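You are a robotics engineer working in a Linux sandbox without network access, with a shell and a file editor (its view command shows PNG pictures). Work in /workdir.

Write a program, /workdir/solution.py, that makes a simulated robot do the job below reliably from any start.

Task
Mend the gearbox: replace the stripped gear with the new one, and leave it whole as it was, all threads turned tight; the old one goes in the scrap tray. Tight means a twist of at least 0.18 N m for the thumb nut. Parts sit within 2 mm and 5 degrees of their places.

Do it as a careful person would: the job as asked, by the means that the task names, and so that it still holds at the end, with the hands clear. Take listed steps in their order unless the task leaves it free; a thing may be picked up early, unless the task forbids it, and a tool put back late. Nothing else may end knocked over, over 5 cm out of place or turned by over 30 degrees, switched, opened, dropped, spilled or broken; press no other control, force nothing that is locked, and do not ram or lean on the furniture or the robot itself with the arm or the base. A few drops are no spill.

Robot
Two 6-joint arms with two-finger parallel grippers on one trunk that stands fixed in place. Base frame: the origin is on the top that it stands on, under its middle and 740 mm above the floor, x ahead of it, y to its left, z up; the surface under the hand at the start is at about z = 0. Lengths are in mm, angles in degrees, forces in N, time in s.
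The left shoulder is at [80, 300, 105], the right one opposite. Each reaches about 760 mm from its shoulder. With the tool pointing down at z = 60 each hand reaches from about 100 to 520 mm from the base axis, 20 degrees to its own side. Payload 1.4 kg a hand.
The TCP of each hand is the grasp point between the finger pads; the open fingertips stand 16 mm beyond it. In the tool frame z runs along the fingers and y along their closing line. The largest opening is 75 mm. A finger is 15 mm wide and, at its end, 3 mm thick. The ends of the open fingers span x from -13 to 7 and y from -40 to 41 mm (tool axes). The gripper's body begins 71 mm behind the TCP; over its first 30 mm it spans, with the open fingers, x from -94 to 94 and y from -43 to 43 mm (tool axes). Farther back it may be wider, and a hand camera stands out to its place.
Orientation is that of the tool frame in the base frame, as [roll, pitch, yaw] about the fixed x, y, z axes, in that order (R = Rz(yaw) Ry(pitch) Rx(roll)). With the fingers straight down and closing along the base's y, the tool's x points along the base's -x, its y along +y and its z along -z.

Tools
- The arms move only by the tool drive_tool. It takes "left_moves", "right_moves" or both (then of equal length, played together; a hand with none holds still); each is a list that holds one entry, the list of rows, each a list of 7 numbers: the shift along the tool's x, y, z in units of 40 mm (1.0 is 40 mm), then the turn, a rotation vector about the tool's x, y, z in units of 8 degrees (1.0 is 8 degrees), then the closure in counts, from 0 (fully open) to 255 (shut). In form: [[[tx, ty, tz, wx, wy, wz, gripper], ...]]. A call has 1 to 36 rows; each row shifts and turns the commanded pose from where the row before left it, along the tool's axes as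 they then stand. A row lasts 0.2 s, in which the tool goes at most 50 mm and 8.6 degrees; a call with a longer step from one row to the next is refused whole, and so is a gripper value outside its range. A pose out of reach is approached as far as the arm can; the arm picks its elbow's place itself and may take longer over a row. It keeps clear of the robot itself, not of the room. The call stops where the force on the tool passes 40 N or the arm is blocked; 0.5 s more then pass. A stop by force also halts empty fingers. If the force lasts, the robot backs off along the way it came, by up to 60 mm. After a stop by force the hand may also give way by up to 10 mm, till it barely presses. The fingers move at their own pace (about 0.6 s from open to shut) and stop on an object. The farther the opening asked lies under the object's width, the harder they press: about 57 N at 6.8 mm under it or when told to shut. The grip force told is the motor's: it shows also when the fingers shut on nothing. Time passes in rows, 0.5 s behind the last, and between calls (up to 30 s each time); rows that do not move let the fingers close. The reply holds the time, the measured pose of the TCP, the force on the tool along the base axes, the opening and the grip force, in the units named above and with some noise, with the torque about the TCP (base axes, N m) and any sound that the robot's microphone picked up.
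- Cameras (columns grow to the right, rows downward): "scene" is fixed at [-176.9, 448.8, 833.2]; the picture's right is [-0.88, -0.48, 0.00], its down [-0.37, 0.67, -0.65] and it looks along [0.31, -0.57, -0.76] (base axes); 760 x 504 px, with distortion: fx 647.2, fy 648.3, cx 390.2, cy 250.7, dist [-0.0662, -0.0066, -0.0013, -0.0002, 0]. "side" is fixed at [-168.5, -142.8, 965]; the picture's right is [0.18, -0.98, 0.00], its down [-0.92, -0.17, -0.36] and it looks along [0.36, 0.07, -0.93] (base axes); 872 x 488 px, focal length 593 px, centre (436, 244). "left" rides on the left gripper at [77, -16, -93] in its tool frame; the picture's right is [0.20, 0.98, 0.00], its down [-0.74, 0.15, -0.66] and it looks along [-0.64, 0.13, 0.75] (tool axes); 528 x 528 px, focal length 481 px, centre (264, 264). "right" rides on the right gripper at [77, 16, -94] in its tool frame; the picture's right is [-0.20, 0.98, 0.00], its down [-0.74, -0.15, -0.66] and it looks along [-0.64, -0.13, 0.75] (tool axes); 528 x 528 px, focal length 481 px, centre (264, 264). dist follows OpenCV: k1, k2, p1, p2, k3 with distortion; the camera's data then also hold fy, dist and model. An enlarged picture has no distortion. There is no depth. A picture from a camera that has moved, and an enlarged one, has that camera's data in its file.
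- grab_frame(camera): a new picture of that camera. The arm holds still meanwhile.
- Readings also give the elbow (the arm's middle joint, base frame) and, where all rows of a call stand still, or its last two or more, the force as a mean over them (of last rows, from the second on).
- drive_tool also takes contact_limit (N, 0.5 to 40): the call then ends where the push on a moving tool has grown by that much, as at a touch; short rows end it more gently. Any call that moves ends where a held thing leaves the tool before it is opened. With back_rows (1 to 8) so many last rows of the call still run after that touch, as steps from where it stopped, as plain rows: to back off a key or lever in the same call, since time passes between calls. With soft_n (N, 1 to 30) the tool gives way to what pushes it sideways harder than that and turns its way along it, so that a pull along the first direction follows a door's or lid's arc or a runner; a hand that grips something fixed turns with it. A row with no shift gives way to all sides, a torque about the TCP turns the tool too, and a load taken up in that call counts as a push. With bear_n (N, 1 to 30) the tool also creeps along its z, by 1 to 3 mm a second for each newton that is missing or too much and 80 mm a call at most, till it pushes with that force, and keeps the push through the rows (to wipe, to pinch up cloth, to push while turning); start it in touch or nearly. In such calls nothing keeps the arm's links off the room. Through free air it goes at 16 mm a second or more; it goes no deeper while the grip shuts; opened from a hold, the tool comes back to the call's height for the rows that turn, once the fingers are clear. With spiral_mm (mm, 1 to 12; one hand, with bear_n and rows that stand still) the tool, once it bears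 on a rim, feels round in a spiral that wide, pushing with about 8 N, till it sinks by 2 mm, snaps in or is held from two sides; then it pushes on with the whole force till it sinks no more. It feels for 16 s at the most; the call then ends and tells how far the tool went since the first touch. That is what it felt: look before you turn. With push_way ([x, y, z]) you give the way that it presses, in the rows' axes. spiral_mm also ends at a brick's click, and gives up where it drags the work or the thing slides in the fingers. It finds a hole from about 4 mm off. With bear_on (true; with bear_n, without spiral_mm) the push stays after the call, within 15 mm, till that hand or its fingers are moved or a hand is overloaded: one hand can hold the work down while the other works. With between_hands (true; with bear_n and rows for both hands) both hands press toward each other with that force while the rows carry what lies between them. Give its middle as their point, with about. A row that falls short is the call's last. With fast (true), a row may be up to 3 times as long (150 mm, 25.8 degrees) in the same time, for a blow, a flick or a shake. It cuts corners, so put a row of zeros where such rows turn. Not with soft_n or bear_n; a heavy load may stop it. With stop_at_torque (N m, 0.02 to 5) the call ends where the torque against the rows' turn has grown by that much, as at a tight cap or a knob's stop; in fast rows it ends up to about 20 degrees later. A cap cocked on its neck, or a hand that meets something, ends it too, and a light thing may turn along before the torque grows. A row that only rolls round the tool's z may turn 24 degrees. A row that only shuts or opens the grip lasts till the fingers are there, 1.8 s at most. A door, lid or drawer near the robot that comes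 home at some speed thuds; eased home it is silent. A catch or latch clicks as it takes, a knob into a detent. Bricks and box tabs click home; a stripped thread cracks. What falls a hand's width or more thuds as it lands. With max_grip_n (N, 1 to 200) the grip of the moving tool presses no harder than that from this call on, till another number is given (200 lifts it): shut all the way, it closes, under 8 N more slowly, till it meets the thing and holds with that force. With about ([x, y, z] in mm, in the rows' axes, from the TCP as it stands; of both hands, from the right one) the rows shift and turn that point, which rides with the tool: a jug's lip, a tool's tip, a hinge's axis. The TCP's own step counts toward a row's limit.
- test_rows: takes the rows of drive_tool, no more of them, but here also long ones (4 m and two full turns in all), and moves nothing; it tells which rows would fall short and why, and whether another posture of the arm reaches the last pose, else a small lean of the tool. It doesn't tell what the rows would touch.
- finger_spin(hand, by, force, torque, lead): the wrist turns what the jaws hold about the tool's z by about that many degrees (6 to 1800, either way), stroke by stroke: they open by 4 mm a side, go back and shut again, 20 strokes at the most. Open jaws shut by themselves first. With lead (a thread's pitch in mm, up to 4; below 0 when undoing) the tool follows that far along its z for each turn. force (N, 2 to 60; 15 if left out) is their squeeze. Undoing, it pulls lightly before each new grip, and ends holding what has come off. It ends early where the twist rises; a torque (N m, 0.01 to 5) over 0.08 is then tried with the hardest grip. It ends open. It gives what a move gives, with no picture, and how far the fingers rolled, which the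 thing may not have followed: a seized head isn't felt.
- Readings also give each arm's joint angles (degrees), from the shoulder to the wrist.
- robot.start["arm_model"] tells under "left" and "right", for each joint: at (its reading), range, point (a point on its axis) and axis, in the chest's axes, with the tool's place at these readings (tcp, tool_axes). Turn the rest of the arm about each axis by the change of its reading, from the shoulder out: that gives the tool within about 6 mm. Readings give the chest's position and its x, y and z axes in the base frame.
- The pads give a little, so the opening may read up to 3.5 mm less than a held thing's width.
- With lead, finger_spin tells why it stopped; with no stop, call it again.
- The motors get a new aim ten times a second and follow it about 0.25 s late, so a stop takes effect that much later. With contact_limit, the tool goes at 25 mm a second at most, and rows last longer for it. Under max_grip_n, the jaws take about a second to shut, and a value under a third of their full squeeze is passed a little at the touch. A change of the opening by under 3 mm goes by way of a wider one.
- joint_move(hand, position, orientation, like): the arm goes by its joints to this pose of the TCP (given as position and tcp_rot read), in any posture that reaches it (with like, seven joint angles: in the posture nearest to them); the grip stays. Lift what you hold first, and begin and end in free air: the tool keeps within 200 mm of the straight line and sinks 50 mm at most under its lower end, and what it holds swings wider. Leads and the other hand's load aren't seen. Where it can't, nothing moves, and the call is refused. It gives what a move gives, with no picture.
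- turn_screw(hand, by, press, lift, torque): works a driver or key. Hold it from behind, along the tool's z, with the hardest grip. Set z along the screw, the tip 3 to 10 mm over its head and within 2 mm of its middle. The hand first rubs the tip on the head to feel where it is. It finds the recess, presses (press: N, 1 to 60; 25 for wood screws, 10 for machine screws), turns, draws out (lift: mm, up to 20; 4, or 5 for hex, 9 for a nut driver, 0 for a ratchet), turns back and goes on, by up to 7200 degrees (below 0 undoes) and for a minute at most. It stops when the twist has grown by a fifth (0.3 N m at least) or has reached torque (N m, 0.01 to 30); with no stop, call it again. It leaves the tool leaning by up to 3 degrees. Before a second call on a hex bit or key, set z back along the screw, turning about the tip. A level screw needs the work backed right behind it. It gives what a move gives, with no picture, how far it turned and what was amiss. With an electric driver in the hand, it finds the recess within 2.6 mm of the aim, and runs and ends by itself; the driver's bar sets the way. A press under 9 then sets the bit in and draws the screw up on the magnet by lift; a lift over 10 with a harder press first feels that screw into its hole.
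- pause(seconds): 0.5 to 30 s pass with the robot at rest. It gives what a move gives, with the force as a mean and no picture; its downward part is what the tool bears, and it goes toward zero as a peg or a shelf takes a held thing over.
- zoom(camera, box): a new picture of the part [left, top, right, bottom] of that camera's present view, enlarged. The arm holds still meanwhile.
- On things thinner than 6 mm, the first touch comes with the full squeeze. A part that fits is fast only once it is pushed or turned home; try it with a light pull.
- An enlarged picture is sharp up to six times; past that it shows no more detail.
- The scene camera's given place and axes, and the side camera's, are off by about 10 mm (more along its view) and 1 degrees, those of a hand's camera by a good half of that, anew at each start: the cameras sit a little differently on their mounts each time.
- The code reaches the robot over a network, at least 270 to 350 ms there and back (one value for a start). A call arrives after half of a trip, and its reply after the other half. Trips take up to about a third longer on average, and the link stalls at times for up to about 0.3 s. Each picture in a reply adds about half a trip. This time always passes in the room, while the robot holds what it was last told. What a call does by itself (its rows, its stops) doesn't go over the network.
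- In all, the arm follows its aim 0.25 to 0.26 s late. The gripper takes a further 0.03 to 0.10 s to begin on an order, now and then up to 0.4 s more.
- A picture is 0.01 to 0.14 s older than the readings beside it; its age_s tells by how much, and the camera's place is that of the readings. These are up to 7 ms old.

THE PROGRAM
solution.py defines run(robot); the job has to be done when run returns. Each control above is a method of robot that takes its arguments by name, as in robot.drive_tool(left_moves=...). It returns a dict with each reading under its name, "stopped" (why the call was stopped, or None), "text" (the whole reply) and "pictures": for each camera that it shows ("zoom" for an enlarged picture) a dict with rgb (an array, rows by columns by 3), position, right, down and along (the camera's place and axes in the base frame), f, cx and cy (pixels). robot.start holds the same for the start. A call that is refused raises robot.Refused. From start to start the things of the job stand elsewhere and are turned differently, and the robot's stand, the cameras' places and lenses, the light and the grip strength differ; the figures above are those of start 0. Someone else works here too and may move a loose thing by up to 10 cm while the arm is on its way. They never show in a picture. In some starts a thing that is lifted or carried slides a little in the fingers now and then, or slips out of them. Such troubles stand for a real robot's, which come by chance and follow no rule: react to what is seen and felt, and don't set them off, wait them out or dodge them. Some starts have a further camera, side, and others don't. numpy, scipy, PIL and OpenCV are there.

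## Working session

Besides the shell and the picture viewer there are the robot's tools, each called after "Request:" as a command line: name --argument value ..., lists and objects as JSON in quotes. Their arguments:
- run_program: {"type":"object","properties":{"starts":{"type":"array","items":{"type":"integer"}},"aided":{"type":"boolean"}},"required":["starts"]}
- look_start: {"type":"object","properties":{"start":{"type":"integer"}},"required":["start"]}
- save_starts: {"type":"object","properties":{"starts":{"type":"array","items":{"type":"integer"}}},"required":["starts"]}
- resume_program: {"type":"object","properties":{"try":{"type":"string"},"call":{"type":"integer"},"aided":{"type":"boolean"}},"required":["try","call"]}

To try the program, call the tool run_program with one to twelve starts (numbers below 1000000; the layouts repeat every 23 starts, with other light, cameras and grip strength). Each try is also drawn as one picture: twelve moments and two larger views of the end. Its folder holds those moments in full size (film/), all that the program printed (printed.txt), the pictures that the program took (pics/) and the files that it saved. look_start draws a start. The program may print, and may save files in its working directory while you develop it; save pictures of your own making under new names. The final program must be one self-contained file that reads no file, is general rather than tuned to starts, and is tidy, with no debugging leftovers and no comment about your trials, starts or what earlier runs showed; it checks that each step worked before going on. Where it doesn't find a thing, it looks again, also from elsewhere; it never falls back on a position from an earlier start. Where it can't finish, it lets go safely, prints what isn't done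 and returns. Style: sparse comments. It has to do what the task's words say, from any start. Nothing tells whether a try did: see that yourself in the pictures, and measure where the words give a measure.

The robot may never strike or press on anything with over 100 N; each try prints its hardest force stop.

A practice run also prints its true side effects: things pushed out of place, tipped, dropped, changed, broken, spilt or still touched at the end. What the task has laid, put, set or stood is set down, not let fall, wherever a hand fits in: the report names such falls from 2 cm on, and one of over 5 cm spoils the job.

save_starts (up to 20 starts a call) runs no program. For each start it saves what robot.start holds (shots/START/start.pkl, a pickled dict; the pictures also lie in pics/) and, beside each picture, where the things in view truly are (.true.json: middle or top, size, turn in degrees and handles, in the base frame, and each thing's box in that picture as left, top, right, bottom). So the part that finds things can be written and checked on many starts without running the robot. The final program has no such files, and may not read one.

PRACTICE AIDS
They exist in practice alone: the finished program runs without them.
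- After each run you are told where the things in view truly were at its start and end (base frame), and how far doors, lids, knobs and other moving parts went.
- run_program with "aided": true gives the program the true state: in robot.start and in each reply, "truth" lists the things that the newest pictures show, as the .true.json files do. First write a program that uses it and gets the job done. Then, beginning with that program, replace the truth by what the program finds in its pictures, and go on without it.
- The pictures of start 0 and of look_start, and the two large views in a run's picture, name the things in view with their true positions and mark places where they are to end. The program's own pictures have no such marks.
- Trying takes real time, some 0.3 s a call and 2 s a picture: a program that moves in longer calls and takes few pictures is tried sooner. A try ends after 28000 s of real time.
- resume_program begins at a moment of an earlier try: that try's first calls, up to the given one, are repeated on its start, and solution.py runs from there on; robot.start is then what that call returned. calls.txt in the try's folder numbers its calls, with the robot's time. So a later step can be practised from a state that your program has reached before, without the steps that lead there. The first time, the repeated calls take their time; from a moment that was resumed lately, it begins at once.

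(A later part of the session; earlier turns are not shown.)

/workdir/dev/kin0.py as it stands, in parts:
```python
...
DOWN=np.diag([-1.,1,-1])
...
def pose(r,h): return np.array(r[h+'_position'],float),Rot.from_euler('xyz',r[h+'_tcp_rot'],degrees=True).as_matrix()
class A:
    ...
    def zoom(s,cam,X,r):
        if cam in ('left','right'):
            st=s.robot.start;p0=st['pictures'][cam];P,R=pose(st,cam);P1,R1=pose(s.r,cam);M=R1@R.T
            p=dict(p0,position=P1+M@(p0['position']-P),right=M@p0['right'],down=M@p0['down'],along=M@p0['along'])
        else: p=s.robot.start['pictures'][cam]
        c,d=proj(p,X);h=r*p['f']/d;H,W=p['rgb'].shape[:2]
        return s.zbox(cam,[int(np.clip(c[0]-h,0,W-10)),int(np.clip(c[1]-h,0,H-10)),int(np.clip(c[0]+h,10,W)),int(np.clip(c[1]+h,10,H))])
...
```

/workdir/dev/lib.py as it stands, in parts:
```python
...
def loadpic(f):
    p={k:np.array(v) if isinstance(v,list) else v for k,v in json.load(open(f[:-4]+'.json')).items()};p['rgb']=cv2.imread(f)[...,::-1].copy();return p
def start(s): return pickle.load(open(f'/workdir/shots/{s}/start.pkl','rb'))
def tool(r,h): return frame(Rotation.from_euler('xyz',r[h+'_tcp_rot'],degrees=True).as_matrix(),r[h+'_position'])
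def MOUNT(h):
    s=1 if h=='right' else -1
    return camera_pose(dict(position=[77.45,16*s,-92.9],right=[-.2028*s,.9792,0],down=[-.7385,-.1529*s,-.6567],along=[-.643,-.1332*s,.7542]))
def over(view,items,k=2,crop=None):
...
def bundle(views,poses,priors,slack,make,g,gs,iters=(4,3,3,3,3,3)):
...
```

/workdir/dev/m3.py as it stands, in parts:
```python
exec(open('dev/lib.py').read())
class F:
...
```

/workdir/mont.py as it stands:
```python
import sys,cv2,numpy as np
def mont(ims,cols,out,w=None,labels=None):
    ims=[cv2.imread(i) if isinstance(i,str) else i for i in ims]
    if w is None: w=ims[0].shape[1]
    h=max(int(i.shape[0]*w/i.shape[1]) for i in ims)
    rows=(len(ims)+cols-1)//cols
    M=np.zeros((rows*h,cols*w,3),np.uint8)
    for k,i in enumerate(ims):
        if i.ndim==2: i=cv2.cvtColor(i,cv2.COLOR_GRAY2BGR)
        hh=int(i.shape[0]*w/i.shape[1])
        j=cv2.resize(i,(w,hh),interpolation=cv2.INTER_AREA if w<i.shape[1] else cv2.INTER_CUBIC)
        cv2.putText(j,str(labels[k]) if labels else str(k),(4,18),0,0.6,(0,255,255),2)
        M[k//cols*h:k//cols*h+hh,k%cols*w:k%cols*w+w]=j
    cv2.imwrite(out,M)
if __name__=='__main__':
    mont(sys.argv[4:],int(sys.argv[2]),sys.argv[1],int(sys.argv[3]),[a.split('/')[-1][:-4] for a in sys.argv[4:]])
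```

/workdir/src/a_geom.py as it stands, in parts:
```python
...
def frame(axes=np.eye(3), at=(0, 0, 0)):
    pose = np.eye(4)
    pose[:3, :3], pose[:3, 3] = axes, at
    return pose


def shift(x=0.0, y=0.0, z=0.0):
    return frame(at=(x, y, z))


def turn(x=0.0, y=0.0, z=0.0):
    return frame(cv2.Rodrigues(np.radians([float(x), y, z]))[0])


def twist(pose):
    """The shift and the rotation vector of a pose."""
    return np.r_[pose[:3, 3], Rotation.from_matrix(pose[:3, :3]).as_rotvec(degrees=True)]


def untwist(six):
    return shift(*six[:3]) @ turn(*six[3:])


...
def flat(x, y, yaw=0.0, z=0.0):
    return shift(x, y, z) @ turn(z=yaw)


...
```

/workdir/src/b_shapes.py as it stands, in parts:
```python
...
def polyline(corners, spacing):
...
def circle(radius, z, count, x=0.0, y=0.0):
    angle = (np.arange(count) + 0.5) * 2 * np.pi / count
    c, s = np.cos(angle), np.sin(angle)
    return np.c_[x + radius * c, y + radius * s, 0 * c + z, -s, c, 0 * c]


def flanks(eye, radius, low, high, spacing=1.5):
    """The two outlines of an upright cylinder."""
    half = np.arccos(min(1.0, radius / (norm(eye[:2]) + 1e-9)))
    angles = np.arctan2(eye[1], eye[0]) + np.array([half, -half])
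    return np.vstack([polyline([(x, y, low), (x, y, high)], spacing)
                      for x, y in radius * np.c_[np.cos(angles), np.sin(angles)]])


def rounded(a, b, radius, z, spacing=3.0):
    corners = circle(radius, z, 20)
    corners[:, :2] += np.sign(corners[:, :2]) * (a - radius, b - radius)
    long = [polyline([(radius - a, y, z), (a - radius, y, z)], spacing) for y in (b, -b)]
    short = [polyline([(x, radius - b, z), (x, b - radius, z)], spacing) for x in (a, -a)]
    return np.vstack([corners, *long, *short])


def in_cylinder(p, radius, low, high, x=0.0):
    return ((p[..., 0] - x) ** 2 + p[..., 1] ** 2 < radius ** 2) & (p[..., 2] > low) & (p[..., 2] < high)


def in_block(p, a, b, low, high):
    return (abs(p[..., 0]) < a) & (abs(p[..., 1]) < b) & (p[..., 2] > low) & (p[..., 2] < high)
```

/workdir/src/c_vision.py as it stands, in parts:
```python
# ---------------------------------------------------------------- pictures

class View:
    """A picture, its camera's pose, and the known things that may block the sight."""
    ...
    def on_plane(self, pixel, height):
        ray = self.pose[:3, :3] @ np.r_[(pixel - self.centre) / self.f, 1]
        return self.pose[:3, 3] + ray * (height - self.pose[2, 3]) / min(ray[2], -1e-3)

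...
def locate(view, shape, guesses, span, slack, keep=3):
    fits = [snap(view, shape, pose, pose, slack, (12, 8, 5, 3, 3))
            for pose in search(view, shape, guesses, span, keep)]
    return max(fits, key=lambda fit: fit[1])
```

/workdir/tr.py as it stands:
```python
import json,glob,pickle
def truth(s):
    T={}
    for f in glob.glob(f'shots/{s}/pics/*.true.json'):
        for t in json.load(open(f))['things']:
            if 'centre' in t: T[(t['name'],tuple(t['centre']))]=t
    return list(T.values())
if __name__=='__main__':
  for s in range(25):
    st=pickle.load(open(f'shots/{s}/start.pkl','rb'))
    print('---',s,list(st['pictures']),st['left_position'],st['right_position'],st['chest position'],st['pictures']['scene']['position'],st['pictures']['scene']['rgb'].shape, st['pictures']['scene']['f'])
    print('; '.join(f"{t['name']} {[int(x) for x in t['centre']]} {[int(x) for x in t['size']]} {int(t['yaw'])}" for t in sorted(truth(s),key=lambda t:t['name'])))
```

View /workdir/v/m.png

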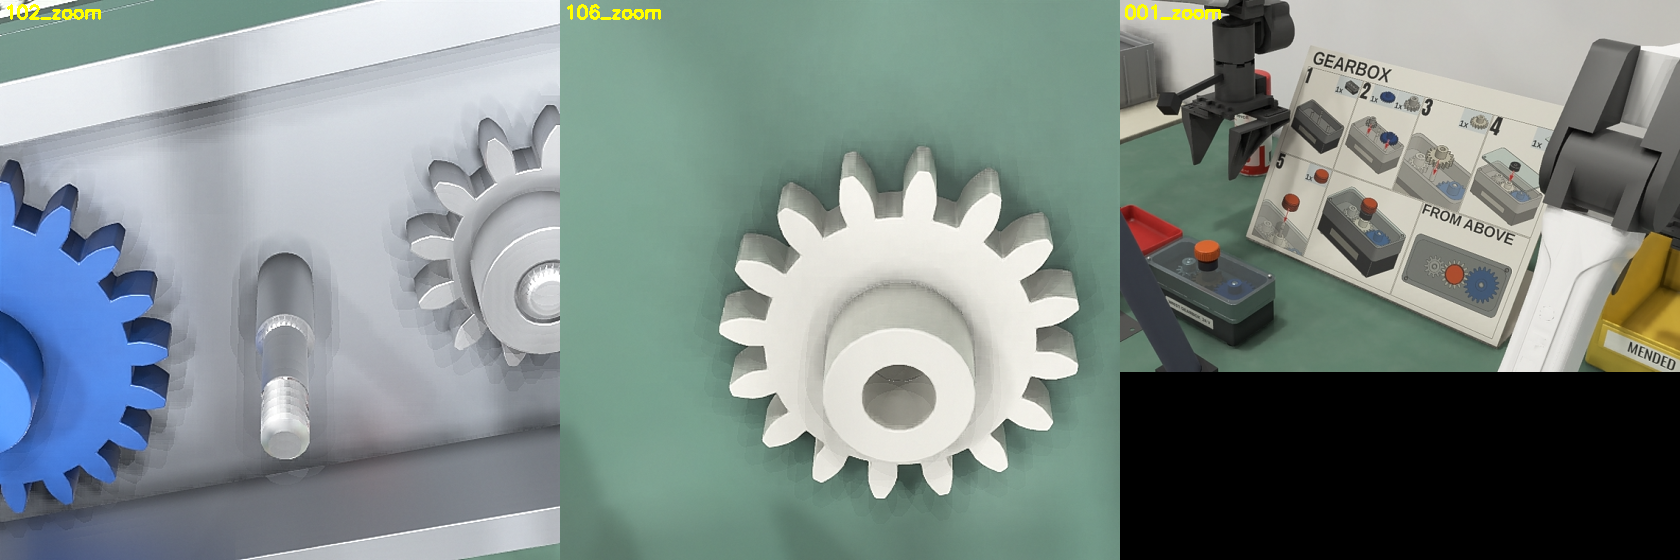

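```bash
cd /workdir && cat > dev/m4.py <<'E'
exec(open('dev/lib.py').read())
def L(a,b,n): return polyline([a,b],norm(np.subtract(a,b))/n)
def teeth(n,g,z,x=0,phase=0):
    r=1.25*n
    side=np.vstack([L((r+g[0],g[3],z),(r+g[1],g[4],z),2),L((r+g[1],g[4],z),(r+g[2],g[5],z),2)])
    tooth=np.vstack([side,side*[1,-1,1,1,-1,1],[[r+g[2],0,z,0,1,0]]])
    out=[]
    for k in range(n):
        R=turn(z=phase+360*k/n);out.append(np.c_[put(R,tooth[:,:3]),put(R,tooth[:,3:])])
        R=turn(z=phase+360*(k+.5)/n);out.append(np.r_[put(R,(r+g[0],0,z)),put(R,(0,1,0))][None])
    return np.vstack(out)+[x,0,0,0,0,0]
class G:
    middle,faint,detail=10,4,.7
    def __init__(s,g): s.g=g
    def edges(s,eye):
        g=s.g;return np.vstack([teeth(16,g,8),circle(g[6],g[8],32),circle(g[7],g[8],20),flanks(eye,g[6],9,19)])
    def inside(s,p): return in_cylinder(p,16.5,0,7.8)|in_cylinder(p,8.7,0,19.6)
g=[-3.1,-.7,2.5,1.4,1.8,.5,9,4.4,20]
fs=['runs/010_start9/pics/106_zoom.png']+sorted(glob.glob('runs/011*/pics/*zoom.png'))
V=[];P=[]
for f in fs:
    v=View(loadpic(f));m=(v.hsv[...,1]<40)&(v.hsv[...,2]>170)
    if m.sum()<20000: continue
    c=np.argwhere(m).mean(0)[::-1];X=v.on_plane(c,10)
    p,sc=locate(v,G(g),[shift(*(v.on_plane(c,10+z)-[0,0,10]))@turn(z=a) for z in(-8,-4,0,4,8) for a in np.arange(0,22.5,3.75)],15,[9,9,9,4,4,9])
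    print(f,twist(p),sc)
    if sc>.5: V.append(v);P.append(p)
g,sd,sc=bundle(V,P,list(P),[9,9,9,4,4,9],lambda g,i:G(g),g,[1,.3,.001,1,1,1,1,1,.01],(8,6,4,3,3))
print(g,sd,sc)
mont([over(v,[(G(g),p)],1,10) for v,p in zip(V,P)][:3],3,'v/a.png',500)
E
python3 dev/m4.py
```

```text
runs/010_start9/pics/106_zoom.png [ 290.47 -274.23   -1.36    2.13    0.42   18.59] 0.6673271717270967
runs/011_start124/pics/005_zoom.png [ 290.42 -278.41    2.89    1.82    1.02   18.4 ] 0.6490313817481812
runs/011_start147/pics/005_zoom.png [ 246.47 -300.96   -7.56    1.34    1.69   11.27] 0.5715043873034552
runs/011_start32/pics/005_zoom.png [ 287.58 -273.03    2.1     1.65    1.08   18.73] 0.6593455585134532
runs/011_start78/pics/005_zoom.png [ 290.81 -282.92   -5.2     1.65    0.9    18.87] 0.6521886093193893
[-3.05 -0.44  2.5   1.75  1.99  0.78  8.95  4.35 20.  ] [0.02 0.06 0.   0.02 0.02 0.02 0.01 0.02 0.01] [0.86 0.84 0.86 0.85 0.85]
```

View /workdir/v/a.png

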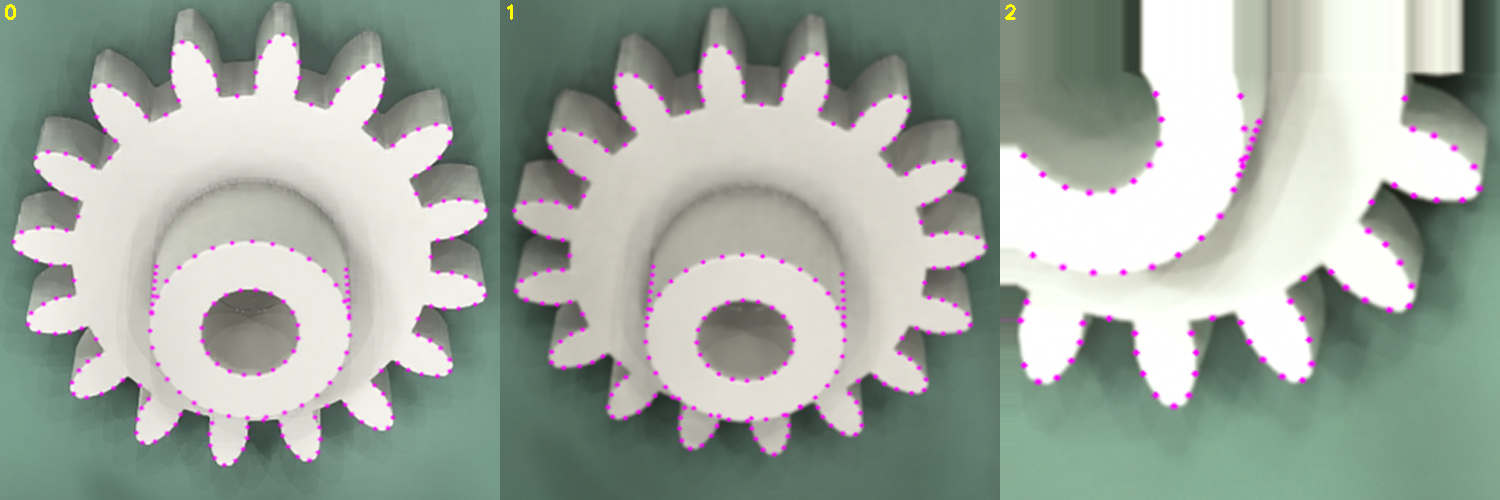

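```bash
cd /workdir && python3 - <<'E'
import cv2
from mont import mont
def c(f,x,y,r): 
    return cv2.getRectSubPix(cv2.imread(f),(2*r,2*r),(x,y))
R='runs/010_start9/pics/'
mont([c(R+'080_right.png',95,270,35),c(R+'059_right.png',115,225,35),c(R+'074_right.png',115,237,35),c('runs/009_start9/pics/048_right.png',495,30,33),c('runs/009_start9/pics/048_right.png',265,200,90),c('runs/009_start9/pics/056_right.png',268,145,65),cv2.imread(R+'068_right.png'),cv2.imread('runs/003_start19/pics/002_zoom.png')],4,'v/a.png',400)
E
ls runs/011_start32/pics | grep png | tr '\n' ' '; python3 mont.py v/m.png 5 330 runs/011_start32/pics/0{08,10,12,14,16,18,20,22,24}_right.png
```

```text
000_left.png 000_right.png 000_scene.png 000_side.png 002_right.png 004_right.png 005_zoom.png 009_right.png 011_right.png 014_right.png 016_right.png 019_right.png 021_right.png 023_right.png 026_right.png 028_right.png [ WARN:0@0.006] global loadsave.cpp:275 findDecoder imread_('runs/011_start32/pics/008_right.png'): can't open/read file: check file path/integrity
[ WARN:0@0.006] global loadsave.cpp:275 findDecoder imread_('runs/011_start32/pics/010_right.png'): can't open/read file: check file path/integrity
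[ WARN:0@0.006] global loadsave.cpp:275 findDecoder imread_('runs/011_start32/pics/012_right.png'): can't open/read file: check file path/integrity
[ WARN:0@0.021] global loadsave.cpp:275 findDecoder imread_('runs/011_start32/pics/018_right.png'): can't open/read file: check file path/integrity
[ WARN:0@0.021] global loadsave.cpp:275 findDecoder imread_('runs/011_start32/pics/020_right.png'): can't open/read file: check file path/integrity
[ WARN:0@0.021] global loadsave.cpp:275 findDecoder imread_('runs/011_start32/pics/022_right.png'): can't open/read file: check file path/integrity
[ WARN:0@0.021] global loadsave.cpp:275 findDecoder imread_('runs/011_start32/pics/024_right.png'): can't open/read file: check file path/integrity
Traceback (most recent call last):
  File "/workdir/mont.py", line 16, in <module>
    mont(sys.argv[4:],int(sys.argv[2]),sys.argv[1],int(sys.argv[3]),[a.split('/')[-1][:-4] for a in sys.argv[4:]])
    ~~~~^^^^^^^^^^^^^^^^^^^^^^^^^^^^^^^^^^^^^^^^^^^^^^^^^^^^^^^^^^^^^^^^^^^^^^^^^^^^^^^^^^^^^^^^^^^^^^^^^^^^^^^^^^
  File "/workdir/mont.py", line 5, in mont
    h=max(int(i.shape[0]*w/i.shape[1]) for i in ims)
  File "/workdir/mont.py", line 5, in <genexpr>
    h=max(int(i.shape[0]*w/i.shape[1]) for i in ims)
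              ^^^^^^^
AttributeError: 'NoneType' object has no attribute 'shape'
```

View /workdir/v/a.png

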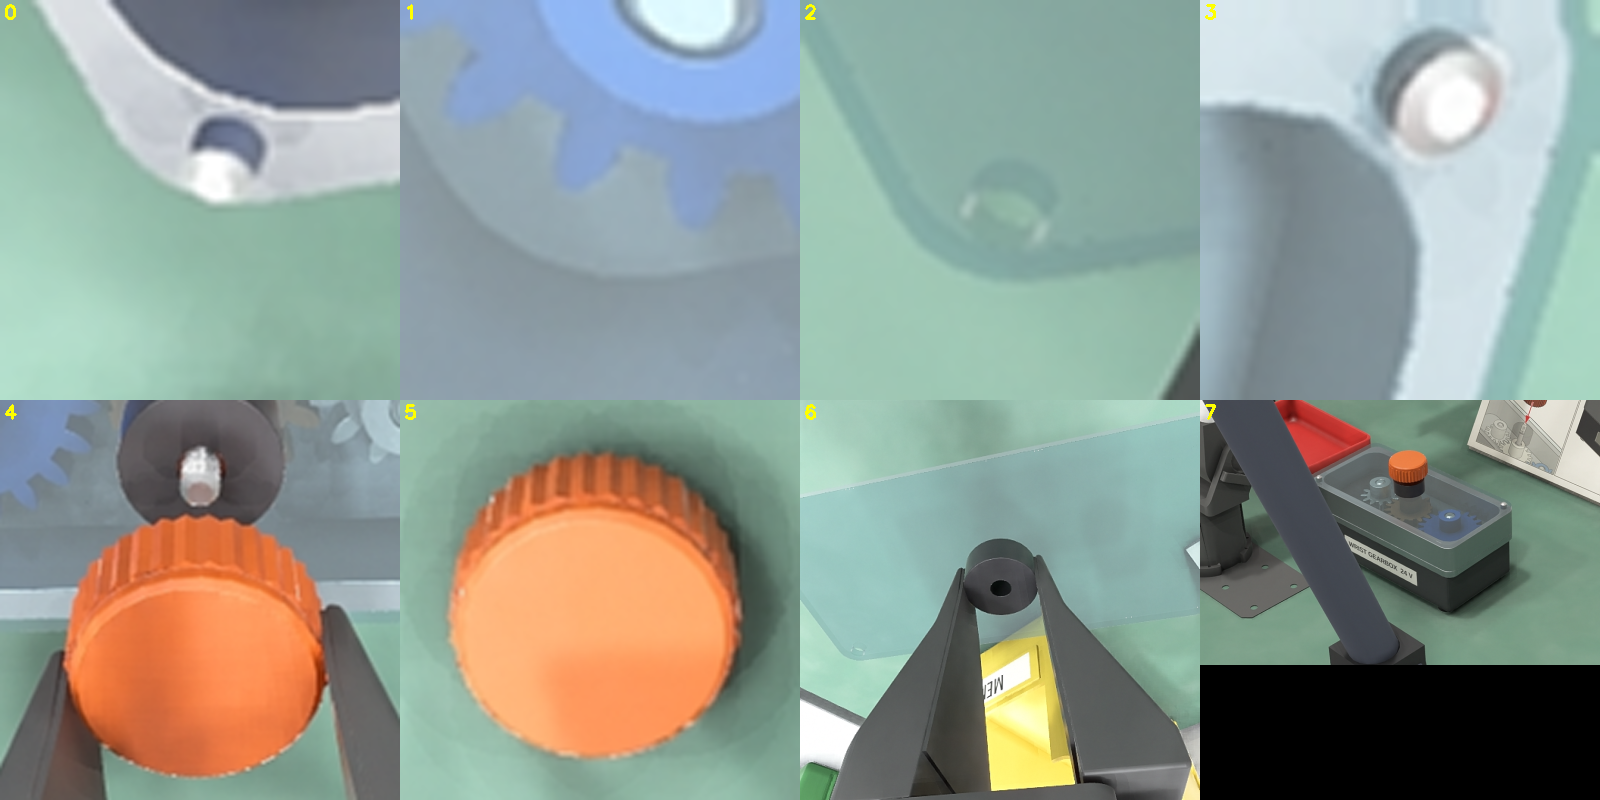

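```bash
cd /workdir && cat > dev/m5.py <<'E'
exec(open('dev/lib.py').read())
src=open('dev/m4.py').read();exec(src[src.index('def L'):src.index('class G')])
TG=[-3.05,-.45,2.5,1.75,2,.78]
def RR(a,b,r,z,na=40,nb=16):
    c=circle(r,z,20);c[:,:2]+=np.sign(c[:,:2])*(a-r,b-r)
    return np.vstack([c]+[L((r-a,y,z),(a-r,y,z),na) for y in(b,-b)]+[L((x,r-b,z),(x,b-r,z),nb) for x in(a,-a)])
class B:
    middle,faint,detail=68,5,1.5
    def __init__(s,g,ph=(15,9)): s.g,s.ph=g,ph
    def edges(s,eye):
        g=s.g;e=[RR(82,40,g[0],68),RR(g[1],g[2],g[3],68),circle(8.95,g[4],24,g[5]),circle(8.95,g[4],24,g[6]),RR(g[1],g[2],g[3],g[7],20,8),
          circle(g[10],68,12,g[8],g[9]),circle(g[10],68,12,-g[8],-g[9]),teeth(12,TG,g[11],g[5],g[12]),teeth(20,TG,g[11],g[6],g[13])]
        half=np.arccos(3/norm(eye[:2]));a=np.arctan2(eye[1],eye[0])
        for k in(1,-1): e.append(L((g[14]*np.cos(a+k*half)+g[15],g[14]*np.sin(a+k*half),70),(g[14]*np.cos(a+k*half)+g[15],g[14]*np.sin(a+k*half),89),10))
        return np.vstack(e)
    def inside(s,p):
        return in_block(p,79,39,0,67.7)&~in_block(p,78,33.8,45,70)|in_cylinder(p,8.6,0,65.5,45.5)|in_cylinder(p,8.6,0,65.5,-35.5)|in_cylinder(abs(p)-[0,33,0],2.6,68.1,74,75)
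g=[8.2,77.4,33.2,12.6,66,-35.5,45.5,46,75,33,3,54,15,9,3,0]
R='runs/010_start9/pics/';V=[];P=[]
for f in ['080','083','101']:
    v=View(loadpic(R+f+'_right.png'));p,sc=locate(v,B(g),[flat(170,-121,a,z)  for a in(-104,-101,-98) for z in(-5,0,5)],20,[9,9,9,4,4,9]);print(twist(p),sc);V.append(v);P.append(p)
g,sd,sc=bundle(V,P,list(P),[9,9,9,4,4,9],lambda g,i:B(g),g,2,(6,6,4,3,3,3))
print(g,'\n',sd,sc)
mont([over(v,[(B(g),p)],3)[:900] for v,p in zip(V,P)][2:],1,'v/a.png',1300)
E
python3 dev/m5.py
```

```text
[ 168.15 -119.8     1.41   -0.71    2.41  -99.04] 0.9014402917319853
[ 169.38 -121.03    1.35   -0.73    2.44  -99.12] 0.7471603846785501
[ 167.5  -119.57    1.39   -0.71    2.39  -98.82] 0.8957435628530267
[  8.07  77.26  33.19  12.48  65.82 -35.5   45.68  46.27  75.11  33.65   3.33  53.74  14.95   8.98   2.9   -0.02] 
 [0.59 0.06 0.03 0.18 0.07 0.06 0.06 0.08 0.21 0.19 0.17 0.05 0.11 0.06 0.04 0.09] [0.81 0.69 0.81]
```

View /workdir/v/a.png

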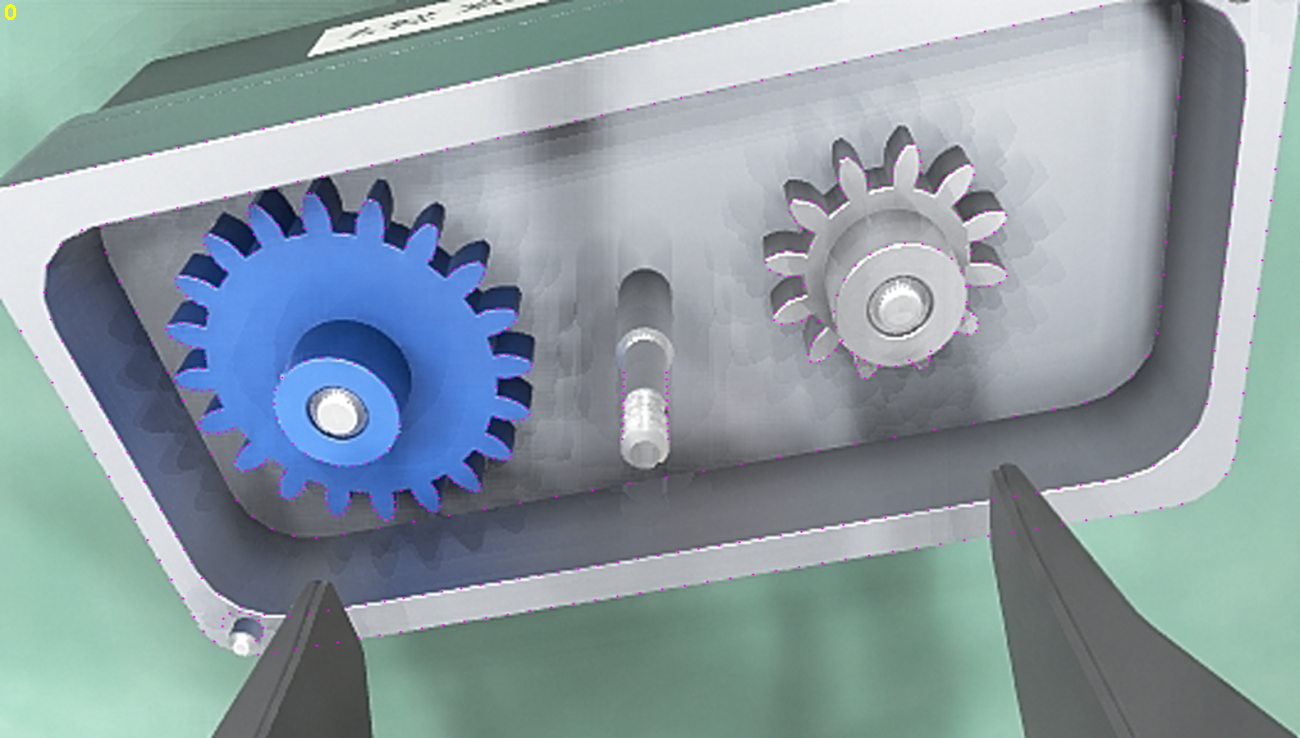

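```bash
cd /workdir && cat >> src/b_shapes.py <<'E'
def carried(pose, edges):
    return np.c_[put(pose, edges[:, :3]), edges[:, 3:] @ pose[:3, :3].T]


class Shape:
    middle = 0.0    # height of the point that a fit turns about
    faint = 5.0     # the slope of brightness that counts as half an edge
    detail = 1.0    # step of the coarse search
    period = 360.0  # turn after which it looks the same


class Group(Shape):
    """Shapes that are fixed to the first one."""

    def __init__(self, first, *others):
        self.members = [(first, np.eye(4)), *others]
        self.middle, self.faint, self.detail = first.middle, first.faint, first.detail

    def edges(self, eye):
        return np.vstack([carried(pose, shape.edges(put(inv(pose), eye))) for shape, pose in self.members])

    def inside(self, p):
        return np.any([shape.inside(put(inv(pose), p)) for shape, pose in self.members], axis=0)


class Fingers(Shape):
    detail = 0.8

    def __init__(self, opening):
        self.opening = opening

    def edges(self, eye):
        one = np.vstack([polyline([(6.26, 19, -40), (6.21, 7.39, -12)], 1.9),
                         polyline([(5.99, 6.11, -5), (6.08, 2.68, 14)], 1.0),
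                         polyline([(6.15, 2.2, 15.62), (6.15, 1.2, 15.62)], 0.33),
                         polyline([(2.5, -0.27, 15.95), (-4.5, -0.27, 15.95)], 0.7),
                         polyline([(-6.71, -0.69, 14), (-46.5, 1.57, -30)], 1.65)])
        one[:, 1] += self.opening / 2
        return np.vstack([one, one * (1, -1, 1, 1, -1, 1)])

    def inside(self, p):
        x, out, z = p[..., 0], abs(p[..., 1]) - self.opening / 2, p[..., 2]
        thick = np.maximum(6.0 - 0.18 * z, 3.2 - 0.42 * z)
        return (z < 16.8) & (x < 7) & (x > 0.9 * z - 20.5) & (out > -1.2) & (out < thick)


class Gear(Shape):
    middle, faint, detail = 10.0, 4.0, 0.7
    height, grip_height, grip_width = 20.0, 26.0, 18.0

    def __init__(self, teeth):
        self.period, self.radius = 360 / teeth, 1.25 * teeth + 2.5
        tip = self.radius
        side = polyline([(tip - 5.55, 1.75, 8), (tip - 2.95, 2, 8), (tip, 0.78, 8)], 1.45)
        tooth = np.vstack([side, side * (1, -1, 1, 1, -1, 1), (tip, 0, 8, 0, 1, 0)])
        self.outline = np.vstack([*(carried(turn(z=k * self.period), tooth) for k in range(teeth)),
                                  circle(tip - 5.55, 8, teeth), circle(8.95, 20, 32), circle(4.35, 20, 16)])

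    def edges(self, eye):
        return np.vstack([self.outline, flanks(eye, 8.95, 9, 19)])

    def inside(self, p):
        return in_cylinder(p, self.radius - 1.5, 0, 7.8) | in_cylinder(p, 8.7, 0, 19.6)


class Nut(Shape):
    middle, period = 14.0, 0.0
    height, radius, grip_height, grip_width = 18.0, 16.0, 20.0, 32.0

    def edges(self, eye):
        return np.vstack([circle(15.1, 18, 48), circle(15.7, 6, 48), flanks(eye, 15.9, 7, 16)])

    def inside(self, p):
        return in_cylinder(p, 15.5, 6.1, 17.5)


class Cover(Shape):
    middle, faint, period = 10.0, 2.0, 180.0
    height, radius, grip_height, grip_width = 16.0, 88.0, 21.5, 26.0

    def edges(self, eye):
        return np.vstack([rounded(82, 40, 8, 4), rounded(82, 40, 8, 0), circle(13, 16, 48),
                          circle(13, 4, 48), circle(3.6, 16, 16), flanks(eye, 13, 5, 15)])

    def inside(self, p):
        return in_cylinder(p, 12.8, 4.1, 15.7)


class Box(Shape):
    middle, detail = 68.0, 1.5
    floor, rim, stud = 46.0, 68.0, 91.0
    neighbours = ((12, -35.5), (20, 45.5))  # teeth and x of the gears that stay

    def edges(self, eye):
        return np.vstack([rounded(82, 40, 8.1, 68), rounded(77.26, 33.19, 12.5, 68),
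                          rounded(77.26, 33.19, 12.5, 46.2, 8), flanks(eye, 2.9, 70, 89),
                          *(circle(8.95, 65.9, 24, x) for _, x in self.neighbours)])

    def inside(self, p):
        walls = in_block(p, 79, 39, 0, 67.7) & ~in_block(p, 78, 33.8, 45, 70)
        hubs = [in_cylinder(p, 8.6, 0, 65.5, x) | in_cylinder(p, 1.25 * n, 0, 53.5, x) for n, x in self.neighbours]
        return walls | hubs[0] | hubs[1]


E
cat > dev/m6.py <<'E'
exec(open('dev/lib.py').read())
src=open('dev/m5.py').read();exec(src[src.index('src='):src.index('class B')])
def FL(eye,r,lo,hi,n=8):
    half=np.arccos(13/norm(eye[:2]));a=np.arctan2(eye[1],eye[0])
    return np.vstack([L((r*np.cos(a+k*half),r*np.sin(a+k*half),lo),(r*np.cos(a+k*half),r*np.sin(a+k*half),hi),n) for k in(1,-1)])
st=start(9);v=View(st['pictures']['right'],DOWN@MOUNT('right'));p,sc=locate(v,Fingers(75),[DOWN@shift(z=z) for z in range(-12,13,4)],20,[5,5,5,.6,.6,.6],2);M=inv(p)@v.pose;print(twist(inv(MOUNT('right'))@M),sc)
def hv(f,w):
    v=View(loadpic(f));v.blockers=[(Fingers(w),v.pose@inv(M))];return v
class N(Nut):
    def __init__(s,g): s.g=g
    def edges(s,eye): g=s.g;return np.vstack([circle(g[0],18,48),circle(15.7,g[1],48),circle(g[3],g[4],48),FL(eye,g[2],7,16)])
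    def inside(s,p): return in_cylinder(p,15.3,s.g[1]+.1,17)|in_cylinder(p,14.6,10,17.8)
class C(Cover):
    def __init__(s,g): s.g=g
    def edges(s,eye): g=s.g;return np.vstack([RR(g[0],g[1],g[2],g[3]),RR(g[0],g[1],g[2],0),circle(g[4],g[5],48),circle(g[4],4,48),circle(g[6],g[5],16),FL(eye,g[4],5,15)])
V=[];P=[]
for f in ['015','018','020','023','025']:
    v=hv(f'runs/006_start9/pics/{f}_right.png',75)
    p,sc=locate(v,Group(Box(),(Cover(),shift(z=68)),(Nut(),shift(z=84))),[flat(170,-121,a,z)  for a in(-104,-101,-98) for z in(-5,0,5)],20,[9,9,9,4,4,9]);print(twist(p),sc);V.append(v);P.append(p)
mk=lambda g,i:Group(Box(),(C(g[5:]),shift(z=68)),(N(g[:5]),shift(z=84)))
g,sd,sc=bundle(V,P,list(P),[9,9,9,4,4,9],mk,[14.8,5,15.9,15.8,17, 82,40,8,4,13,16,3.6],2,(6,6,4,3,3,3));print(g,'\n',sd,sc)
ims=[over(V[0],[(N(g[:5]),P[0]@shift(z=84))],4,10)]
for f,w,X in [('074',75,flat(298,-432,-122)),('068',25,None),('065',25,None)]:
    v=hv(f'runs/010_start9/pics/{f}_right.png',w)
    if X is None: X=v.pose@inv(M)@DOWN@flat(0,0,90,-21.5)
    p,sc=locate(v,C(g[5:]),[X@flat(0,0,a,z) for a in np.arange(-6,7,2) for z in(-4,0,4)],15,[9,9,9,4,4,9]);print(twist(inv(X)@p),sc);ims.append(over(v,[(C(g[5:]),p)],1))
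for f,w,X in [('056',75,flat(177,-521)),('048',31,None)]:
    v=hv(f'runs/009_start9/pics/{f}_right.png',w)
    if X is None: X=v.pose@inv(M)@DOWN@flat(0,0,90,-20)
    p,sc=locate(v,N(g),[X@flat(0,0,0,z) for z in(-4,0,4)],15,[9,9,9,4,4,9]);print(twist(inv(X)@p),sc);ims.append(over(v,[(N(g),p)],3,10))
mont(ims,3,'v/a.png',480)
E
python3 dev/m6.py
```

```text
[17.53 10.57 25.11 -0.    0.    0.  ] 0.0
[ 168.74 -121.93    0.99   -0.69    2.07  -99.86] 0.8990883563784414
[ 167.54 -120.12    0.68   -0.86    2.51  -99.73] 0.8624831533371916
[ 165.17 -118.97   -0.51   -1.33    2.81  -99.65] 0.8782744197219664
[ 161.76 -120.76   -1.13   -2.28    2.73  -99.77] 0.8440175613316924
[ 159.93 -123.52   -1.68   -2.75    2.22  -99.73] 0.8441501891240547
[15.1   5.77 15.83 15.19 17.59 82.1  40.04  8.4   3.97 12.6  14.03  3.6 ] 
 [0.03 0.14 0.04 0.03 0.08 0.04 0.02 0.17 0.06 0.05 0.2  2.  ] [0.82 0.79 0.81 0.79 0.79]
[-5.31  2.3  -0.03 -0.26  1.58  1.68] 0.8307207416823039
[-19.39 -10.22   1.    -0.74  -0.    -0.62] 0.17199028680046335
[-5.23 14.56 11.48  7.58 -0.06 -0.01] 0.45808811430140095
[ 5.17  0.58  1.94  1.41 -0.72  2.26] 0.8541394465278037
[ 12.31 -11.24  -6.59   3.68   2.35  -1.96] 0.27028530908953863
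```

```bash
cd /workdir && python3 - <<'E'
s=open('src/b_shapes.py').read()
s=s.replace('''class Fingers(Shape):
    detail = 0.8

    def __init__(self, opening):
        self.opening = opening

''','''class Fingers(Shape):
    def __init__(self, opening):
        self.opening = opening

    def inside(self, p):
        x, out, z = p[..., 0], abs(p[..., 1]) - self.opening / 2, p[..., 2]
        thick = np.maximum(6.0 - 0.18 * z, 3.2 - 0.42 * z)
        return (z < 16.8) & (x < 7) & (x > 0.9 * z - 20.5) & (out > -1.2) & (out < thick)


class FingerOutline(Fingers):
    detail = 0.8

''')
s=s.replace('''-1, 1)])

    def inside(self, p):
        x, out, z = p[..., 0], abs(p[..., 1]) - self.opening / 2, p[..., 2]
        thick = np.maximum(6.0 - 0.18 * z, 3.2 - 0.42 * z)
        return (z < 16.8) & (x < 7) & (x > 0.9 * z - 20.5) & (out > -1.2) & (out < thick)
''','''-1, 1)])

    def inside(self, p):
        return np.zeros(p.shape[:-1], bool)
''')
open('src/b_shapes.py','w').write(s)
s=open('dev/m6.py').read()
s=s.replace('locate(v,Fingers(75)','locate(v,FingerOutline(75)').replace("ims=[over(V[0]","g[9:11]=13,16\nims=[over(V[0]")
open('dev/m6.py','w').write(s)
E
python3 dev/m6.py
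```

```text
[-0.07 -1.72 -0.61  0.29 -0.28 -0.16] 0.9097731470702749
[ 168.76 -121.94    0.99   -0.68    2.05  -99.86] 0.8997549277166004
[ 167.54 -120.12    0.68   -0.86    2.51  -99.73] 0.8904066422194321
[ 165.17 -118.99   -0.48   -1.32    2.8   -99.62] 0.8816933802456882
[ 161.72 -120.74   -1.15   -2.3     2.75  -99.77] 0.8555591784103369
[ 159.9  -123.51   -1.68   -2.76    2.25  -99.74] 0.8653638300339991
[15.1   5.79 15.83 15.19 17.59 82.1  40.03  8.36  3.98 12.6  14.02  3.6 ] 
 [0.03 0.14 0.04 0.03 0.08 0.04 0.02 0.17 0.06 0.05 0.2  2.  ] [0.82 0.82 0.81 0.8  0.81]
[-5.32  2.34 -0.03 -0.29  1.56  1.65] 0.8603558998191779
[-0.3   1.25 -1.    0.4   0.19 -0.28] 0.8524469639773661
[-0.28  1.26 -1.    0.48  0.22 -0.3 ] 0.8058983072932134
[ 5.17  0.6   1.98  1.43 -0.73  2.41] 0.8536868074921613
[-0.29  3.36 -6.27  1.49  0.58 -7.01] 0.8209123794362051
```

View /workdir/v/a.png

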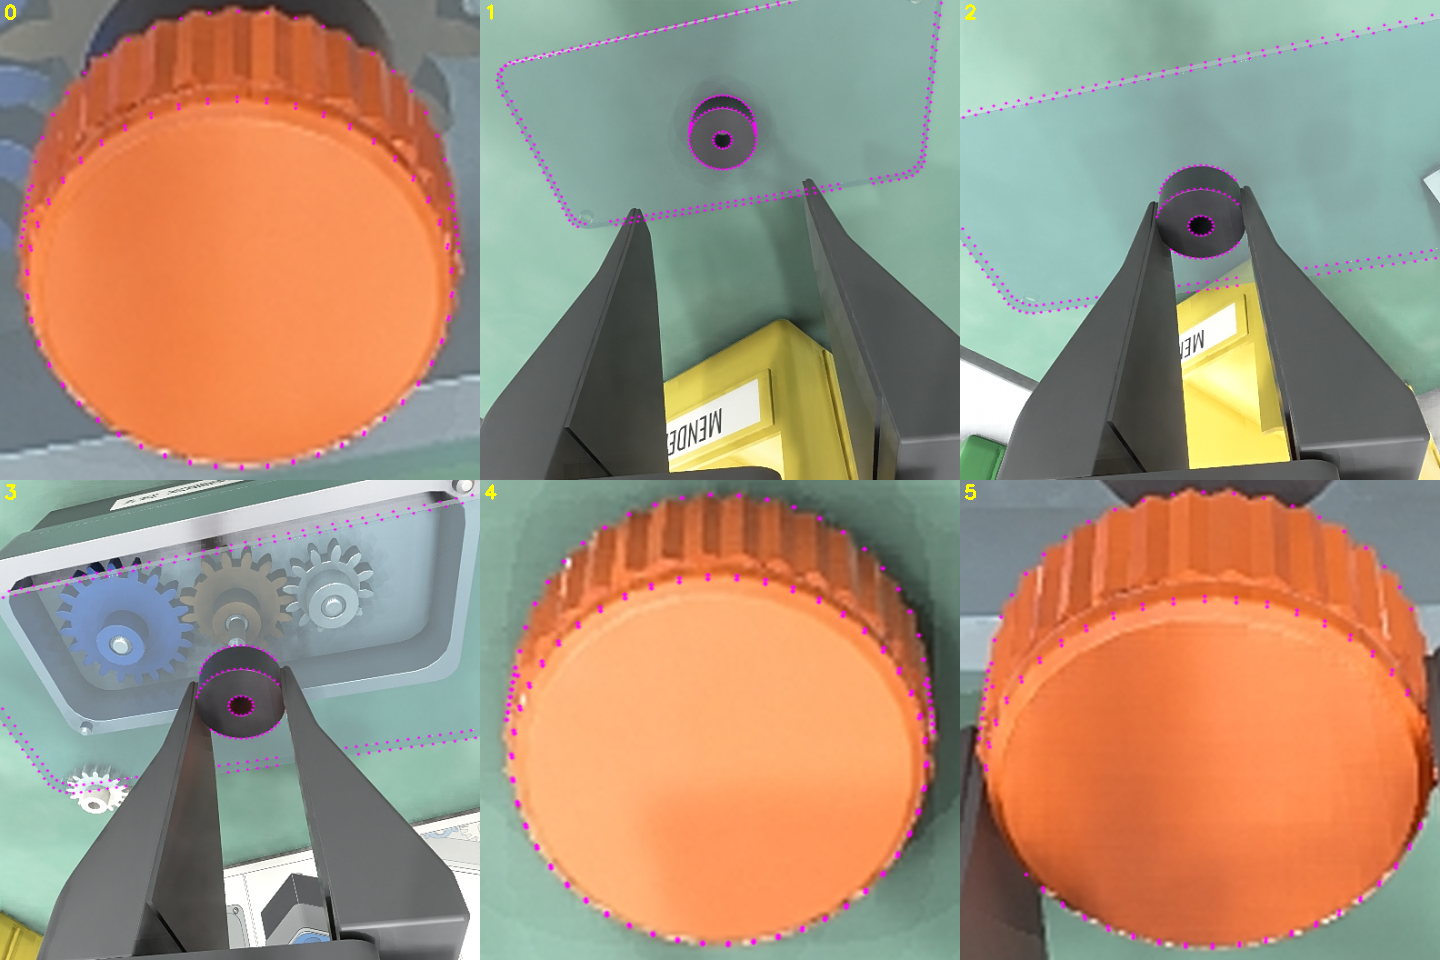

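```bash
cd /workdir && sed -i 's/circle(15.1, 18, 48), circle(15.7, 6, 48), flanks(eye, 15.9, 7, 16)/circle(15.15, 17.8, 48), circle(15.7, 5.8, 48), flanks(eye, 15.83, 7, 16)/; s/in_cylinder(p, 15.5, 6.1, 17.5)/in_cylinder(p, 15.3, 5.9, 17.3)/' src/b_shapes.py && cat > dev/m7.py <<'E'
exec(open('dev/lib.py').read())
CL=Group(Box(),(Cover(),shift(z=68)),(Nut(),shift(z=84)))
out={}
for s in (32,55,78,101,124,147):
    d=f'runs/011_start{s}';log=pickle.load(open(d+'/log.pkl','rb'));pics=[];last=None
    for tag,h,cp,cR,r in log:
        if tag=='pic': pics.append((r['pictures']['right'],last,frame(cR,cp)))
        elif 'right_position' in r: last=r
    Ms=[]
    for p,r,c in pics:
        v=View(p,DOWN@MOUNT('right'));X,sc=locate(v,FingerOutline(75),[DOWN@shift(z=z) for z in range(-12,13,4)],20,[5,5,5,.6,.6,.6],2);Ms.append(np.r_[twist(inv(X)@DOWN),sc])
    Ms=np.array(Ms);m=np.median(Ms,0);print(s,'mount',m,'sd',Ms.std(0));M=untwist(m[:6])@MOUNT('right');out[s]=[]
    for p,r,c in pics[2:]:
        T=tool(r,'right');v=View(p,T@M,[(Fingers(75),T)])
        X,sc=locate(v,CL,[flat(171,-123,a,z)  for a in(-106,-103,-100,-97,-94) for z in(-8,0,8)],30,[9,9,9,4,4,9])
        Tt=flat(171,-123,-101)@inv(X)@T
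        e=np.r_[Tt[:3,3]-T[:3,3],twist(Tt@inv(T))[3:]]
        if s in(32,147): print('  q',np.array(r['right_joint angles']).round().astype(int),'err',e,round(sc,2))
        if sc>.6: out[s].append((np.array(r['right_joint angles']),T,e))
pickle.dump(out,open('v/kin.pkl','wb'))
E
time python3 dev/m7.py
```

```text
32 mount [-0.57 -2.74  4.58 -0.24 -0.04  0.21  0.9 ] sd [0.02 0.01 0.04 0.02 0.02 0.03 0.01]
  q [ 46 -12   0 110  82  90  76] err [ 0.3   1.77  0.47 -0.73 -1.98 -1.07] 0.89
  q [ 51  -6   0 104  81  90  32] err [-0.16  1.68  0.41 -0.75 -2.21 -1.02] 0.87
  q [ 48  -9   0 112  77  90  58] err [-0.36  1.92 -0.04 -0.9  -2.08 -0.81] 0.86
  q [ 62  -4   0 103  81  90 -18] err [-0.92  1.55  1.49 -0.61 -2.34 -1.15] 0.85
  q [ 70 -13   0 110  82  90 -80] err [-0.31  0.86  2.72 -0.22 -2.57 -1.06] 0.88
  q [ 28 -17   0 114  84  90 -90] err [ 0.63 -2.23  5.08 -1.28 -2.02 -0.96] 0.73
  q [ 41 -28   0 120  88  90 -47] err [-0.02 -1.08  3.45 -1.05 -2.26 -0.79] 0.89
  q [ 60 -20   0 115  85  90  40] err [ 0.44  1.85  0.01 -0.54 -2.42 -1.08] 0.75
  q [45  2  0 95 83 90 75] err [-0.83  2.79  0.62 -0.82 -2.25 -0.71] 0.85
55 mount [-1.78 -0.66  5.44  0.2   0.11  0.26  0.9 ] sd [0.02 0.01 0.05 0.03 0.03 0.02 0.01]
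78 mount [ 2.49  5.52 -2.52 -0.17  0.08  0.47  0.89] sd [0.05 0.03 0.08 0.03 0.05 0.04 0.01]
101 mount [ 7.55 -2.95 -0.45  0.07 -0.23 -0.02  0.91] sd [0.02 0.04 0.04 0.05 0.03 0.08 0.01]
124 mount [ 2.85  2.79  5.38 -0.05 -0.03 -0.14  0.9 ] sd [0.03 0.01 0.06 0.05 0.04 0.05 0.02]
147 mount [16.16 -1.42 -1.95 -0.17  0.91  0.09  0.51] sd [1.8  0.94 4.06 0.07 0.6  0.14 0.15]
  q [ 46 -12   0 110  82  90  76] err [ 3.54 -0.32  5.78 -1.39 -3.12 -0.54] 0.84
  q [ 52  -6   0 104  81  90  32] err [ 3.48  3.11  5.79 -0.36 -3.41 -0.88] 0.86
  q [ 48  -9   0 112  77  90  58] err [ 3.62  1.19  5.76 -1.08 -3.32 -0.49] 0.83
  q [ 62  -4   0 104  81  90 -18] err [-0.04  6.23  7.34  0.55 -2.57 -0.95] 0.83
  q [ 70 -13   0 110  82  90 -80] err [-4.63  2.99  8.03  0.41 -1.73 -0.71] 0.84
  q [ 28 -17   0 114  84  90 -90] err [-1.73  2.03 10.07 -0.17 -1.49 -0.69] 0.69
  q [ 42 -28   0 121  88  90 -43] err [ 0.27  3.26  9.19  0.12 -2.33 -0.69] 0.85
  q [ 60 -20   0 115  85  90  40] err [ 4.28  3.85  5.92 -0.28 -3.38 -1.08] 0.69
  q [45  2  0 94 83 90 75] err [ 2.92  0.7   5.98 -1.5  -3.3  -0.75] 0.85
real	0m22.274s
user	0m22.145s
sys	0m0.197s
```

```bash
cd /workdir && cat > dev/m8.py <<'E'
exec(open('dev/lib.py').read())
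ims=[]
def fit(p,h):
    v=View(p,DOWN@MOUNT(h));X,sc=locate(v,FingerOutline(75),[DOWN@shift(z=z) for z in range(-12,13,4)],20,[5,5,5,.6,.6,.6],2);return v,X,sc
for f in ['000','002','009']:
    v,X,sc=fit(loadpic(f'runs/011_start147/pics/{f}_right.png'),'right');print(twist(inv(X)@DOWN),sc);ims.append(over(v,[(FingerOutline(75),X)],1))
for s in range(40):
    st=start(s)
    for h in('left','right'):
        v,X,sc=fit(st['pictures'][h],h)
        if sc<.75: print(s,h,twist(inv(X)@DOWN),sc);ims.append(over(v,[(FingerOutline(75),X)],1))
mont(ims[:6],3,'v/a.png',480)
E
time python3 dev/m8.py
```

```text
[15.32 -1.48 -2.32 -0.27  0.78 -0.05] 0.47278320141168856
[16.58 -1.34 -0.49 -0.12  0.91  0.22] 0.5144949537261023
[15.67 -1.49 -2.09 -0.29  0.87 -0.05] 0.49938319918786905
6 left [10.98 -4.52 -5.35  0.06 -0.25 -0.22] 0.5496354487155275
12 right [12.79 -1.3   3.68  0.24  1.17  0.26] 0.5211070439065193
23 left [-3.43  2.05  5.75 -0.27 -0.54 -0.73] 0.5744110775930189
26 right [-5.39  0.36 -0.38 -0.24  0.14  0.28] 0.5495762646665471
29 right [ -0.19  -2.96 -12.66   0.22  -1.17   0.15] 0.414044078087522
33 right [ -0.34  -8.32 -14.47  -0.38  -1.33  -0.94] 0.568691876115471
real	0m5.398s
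user	0m5.262s
sys	0m0.244s
```

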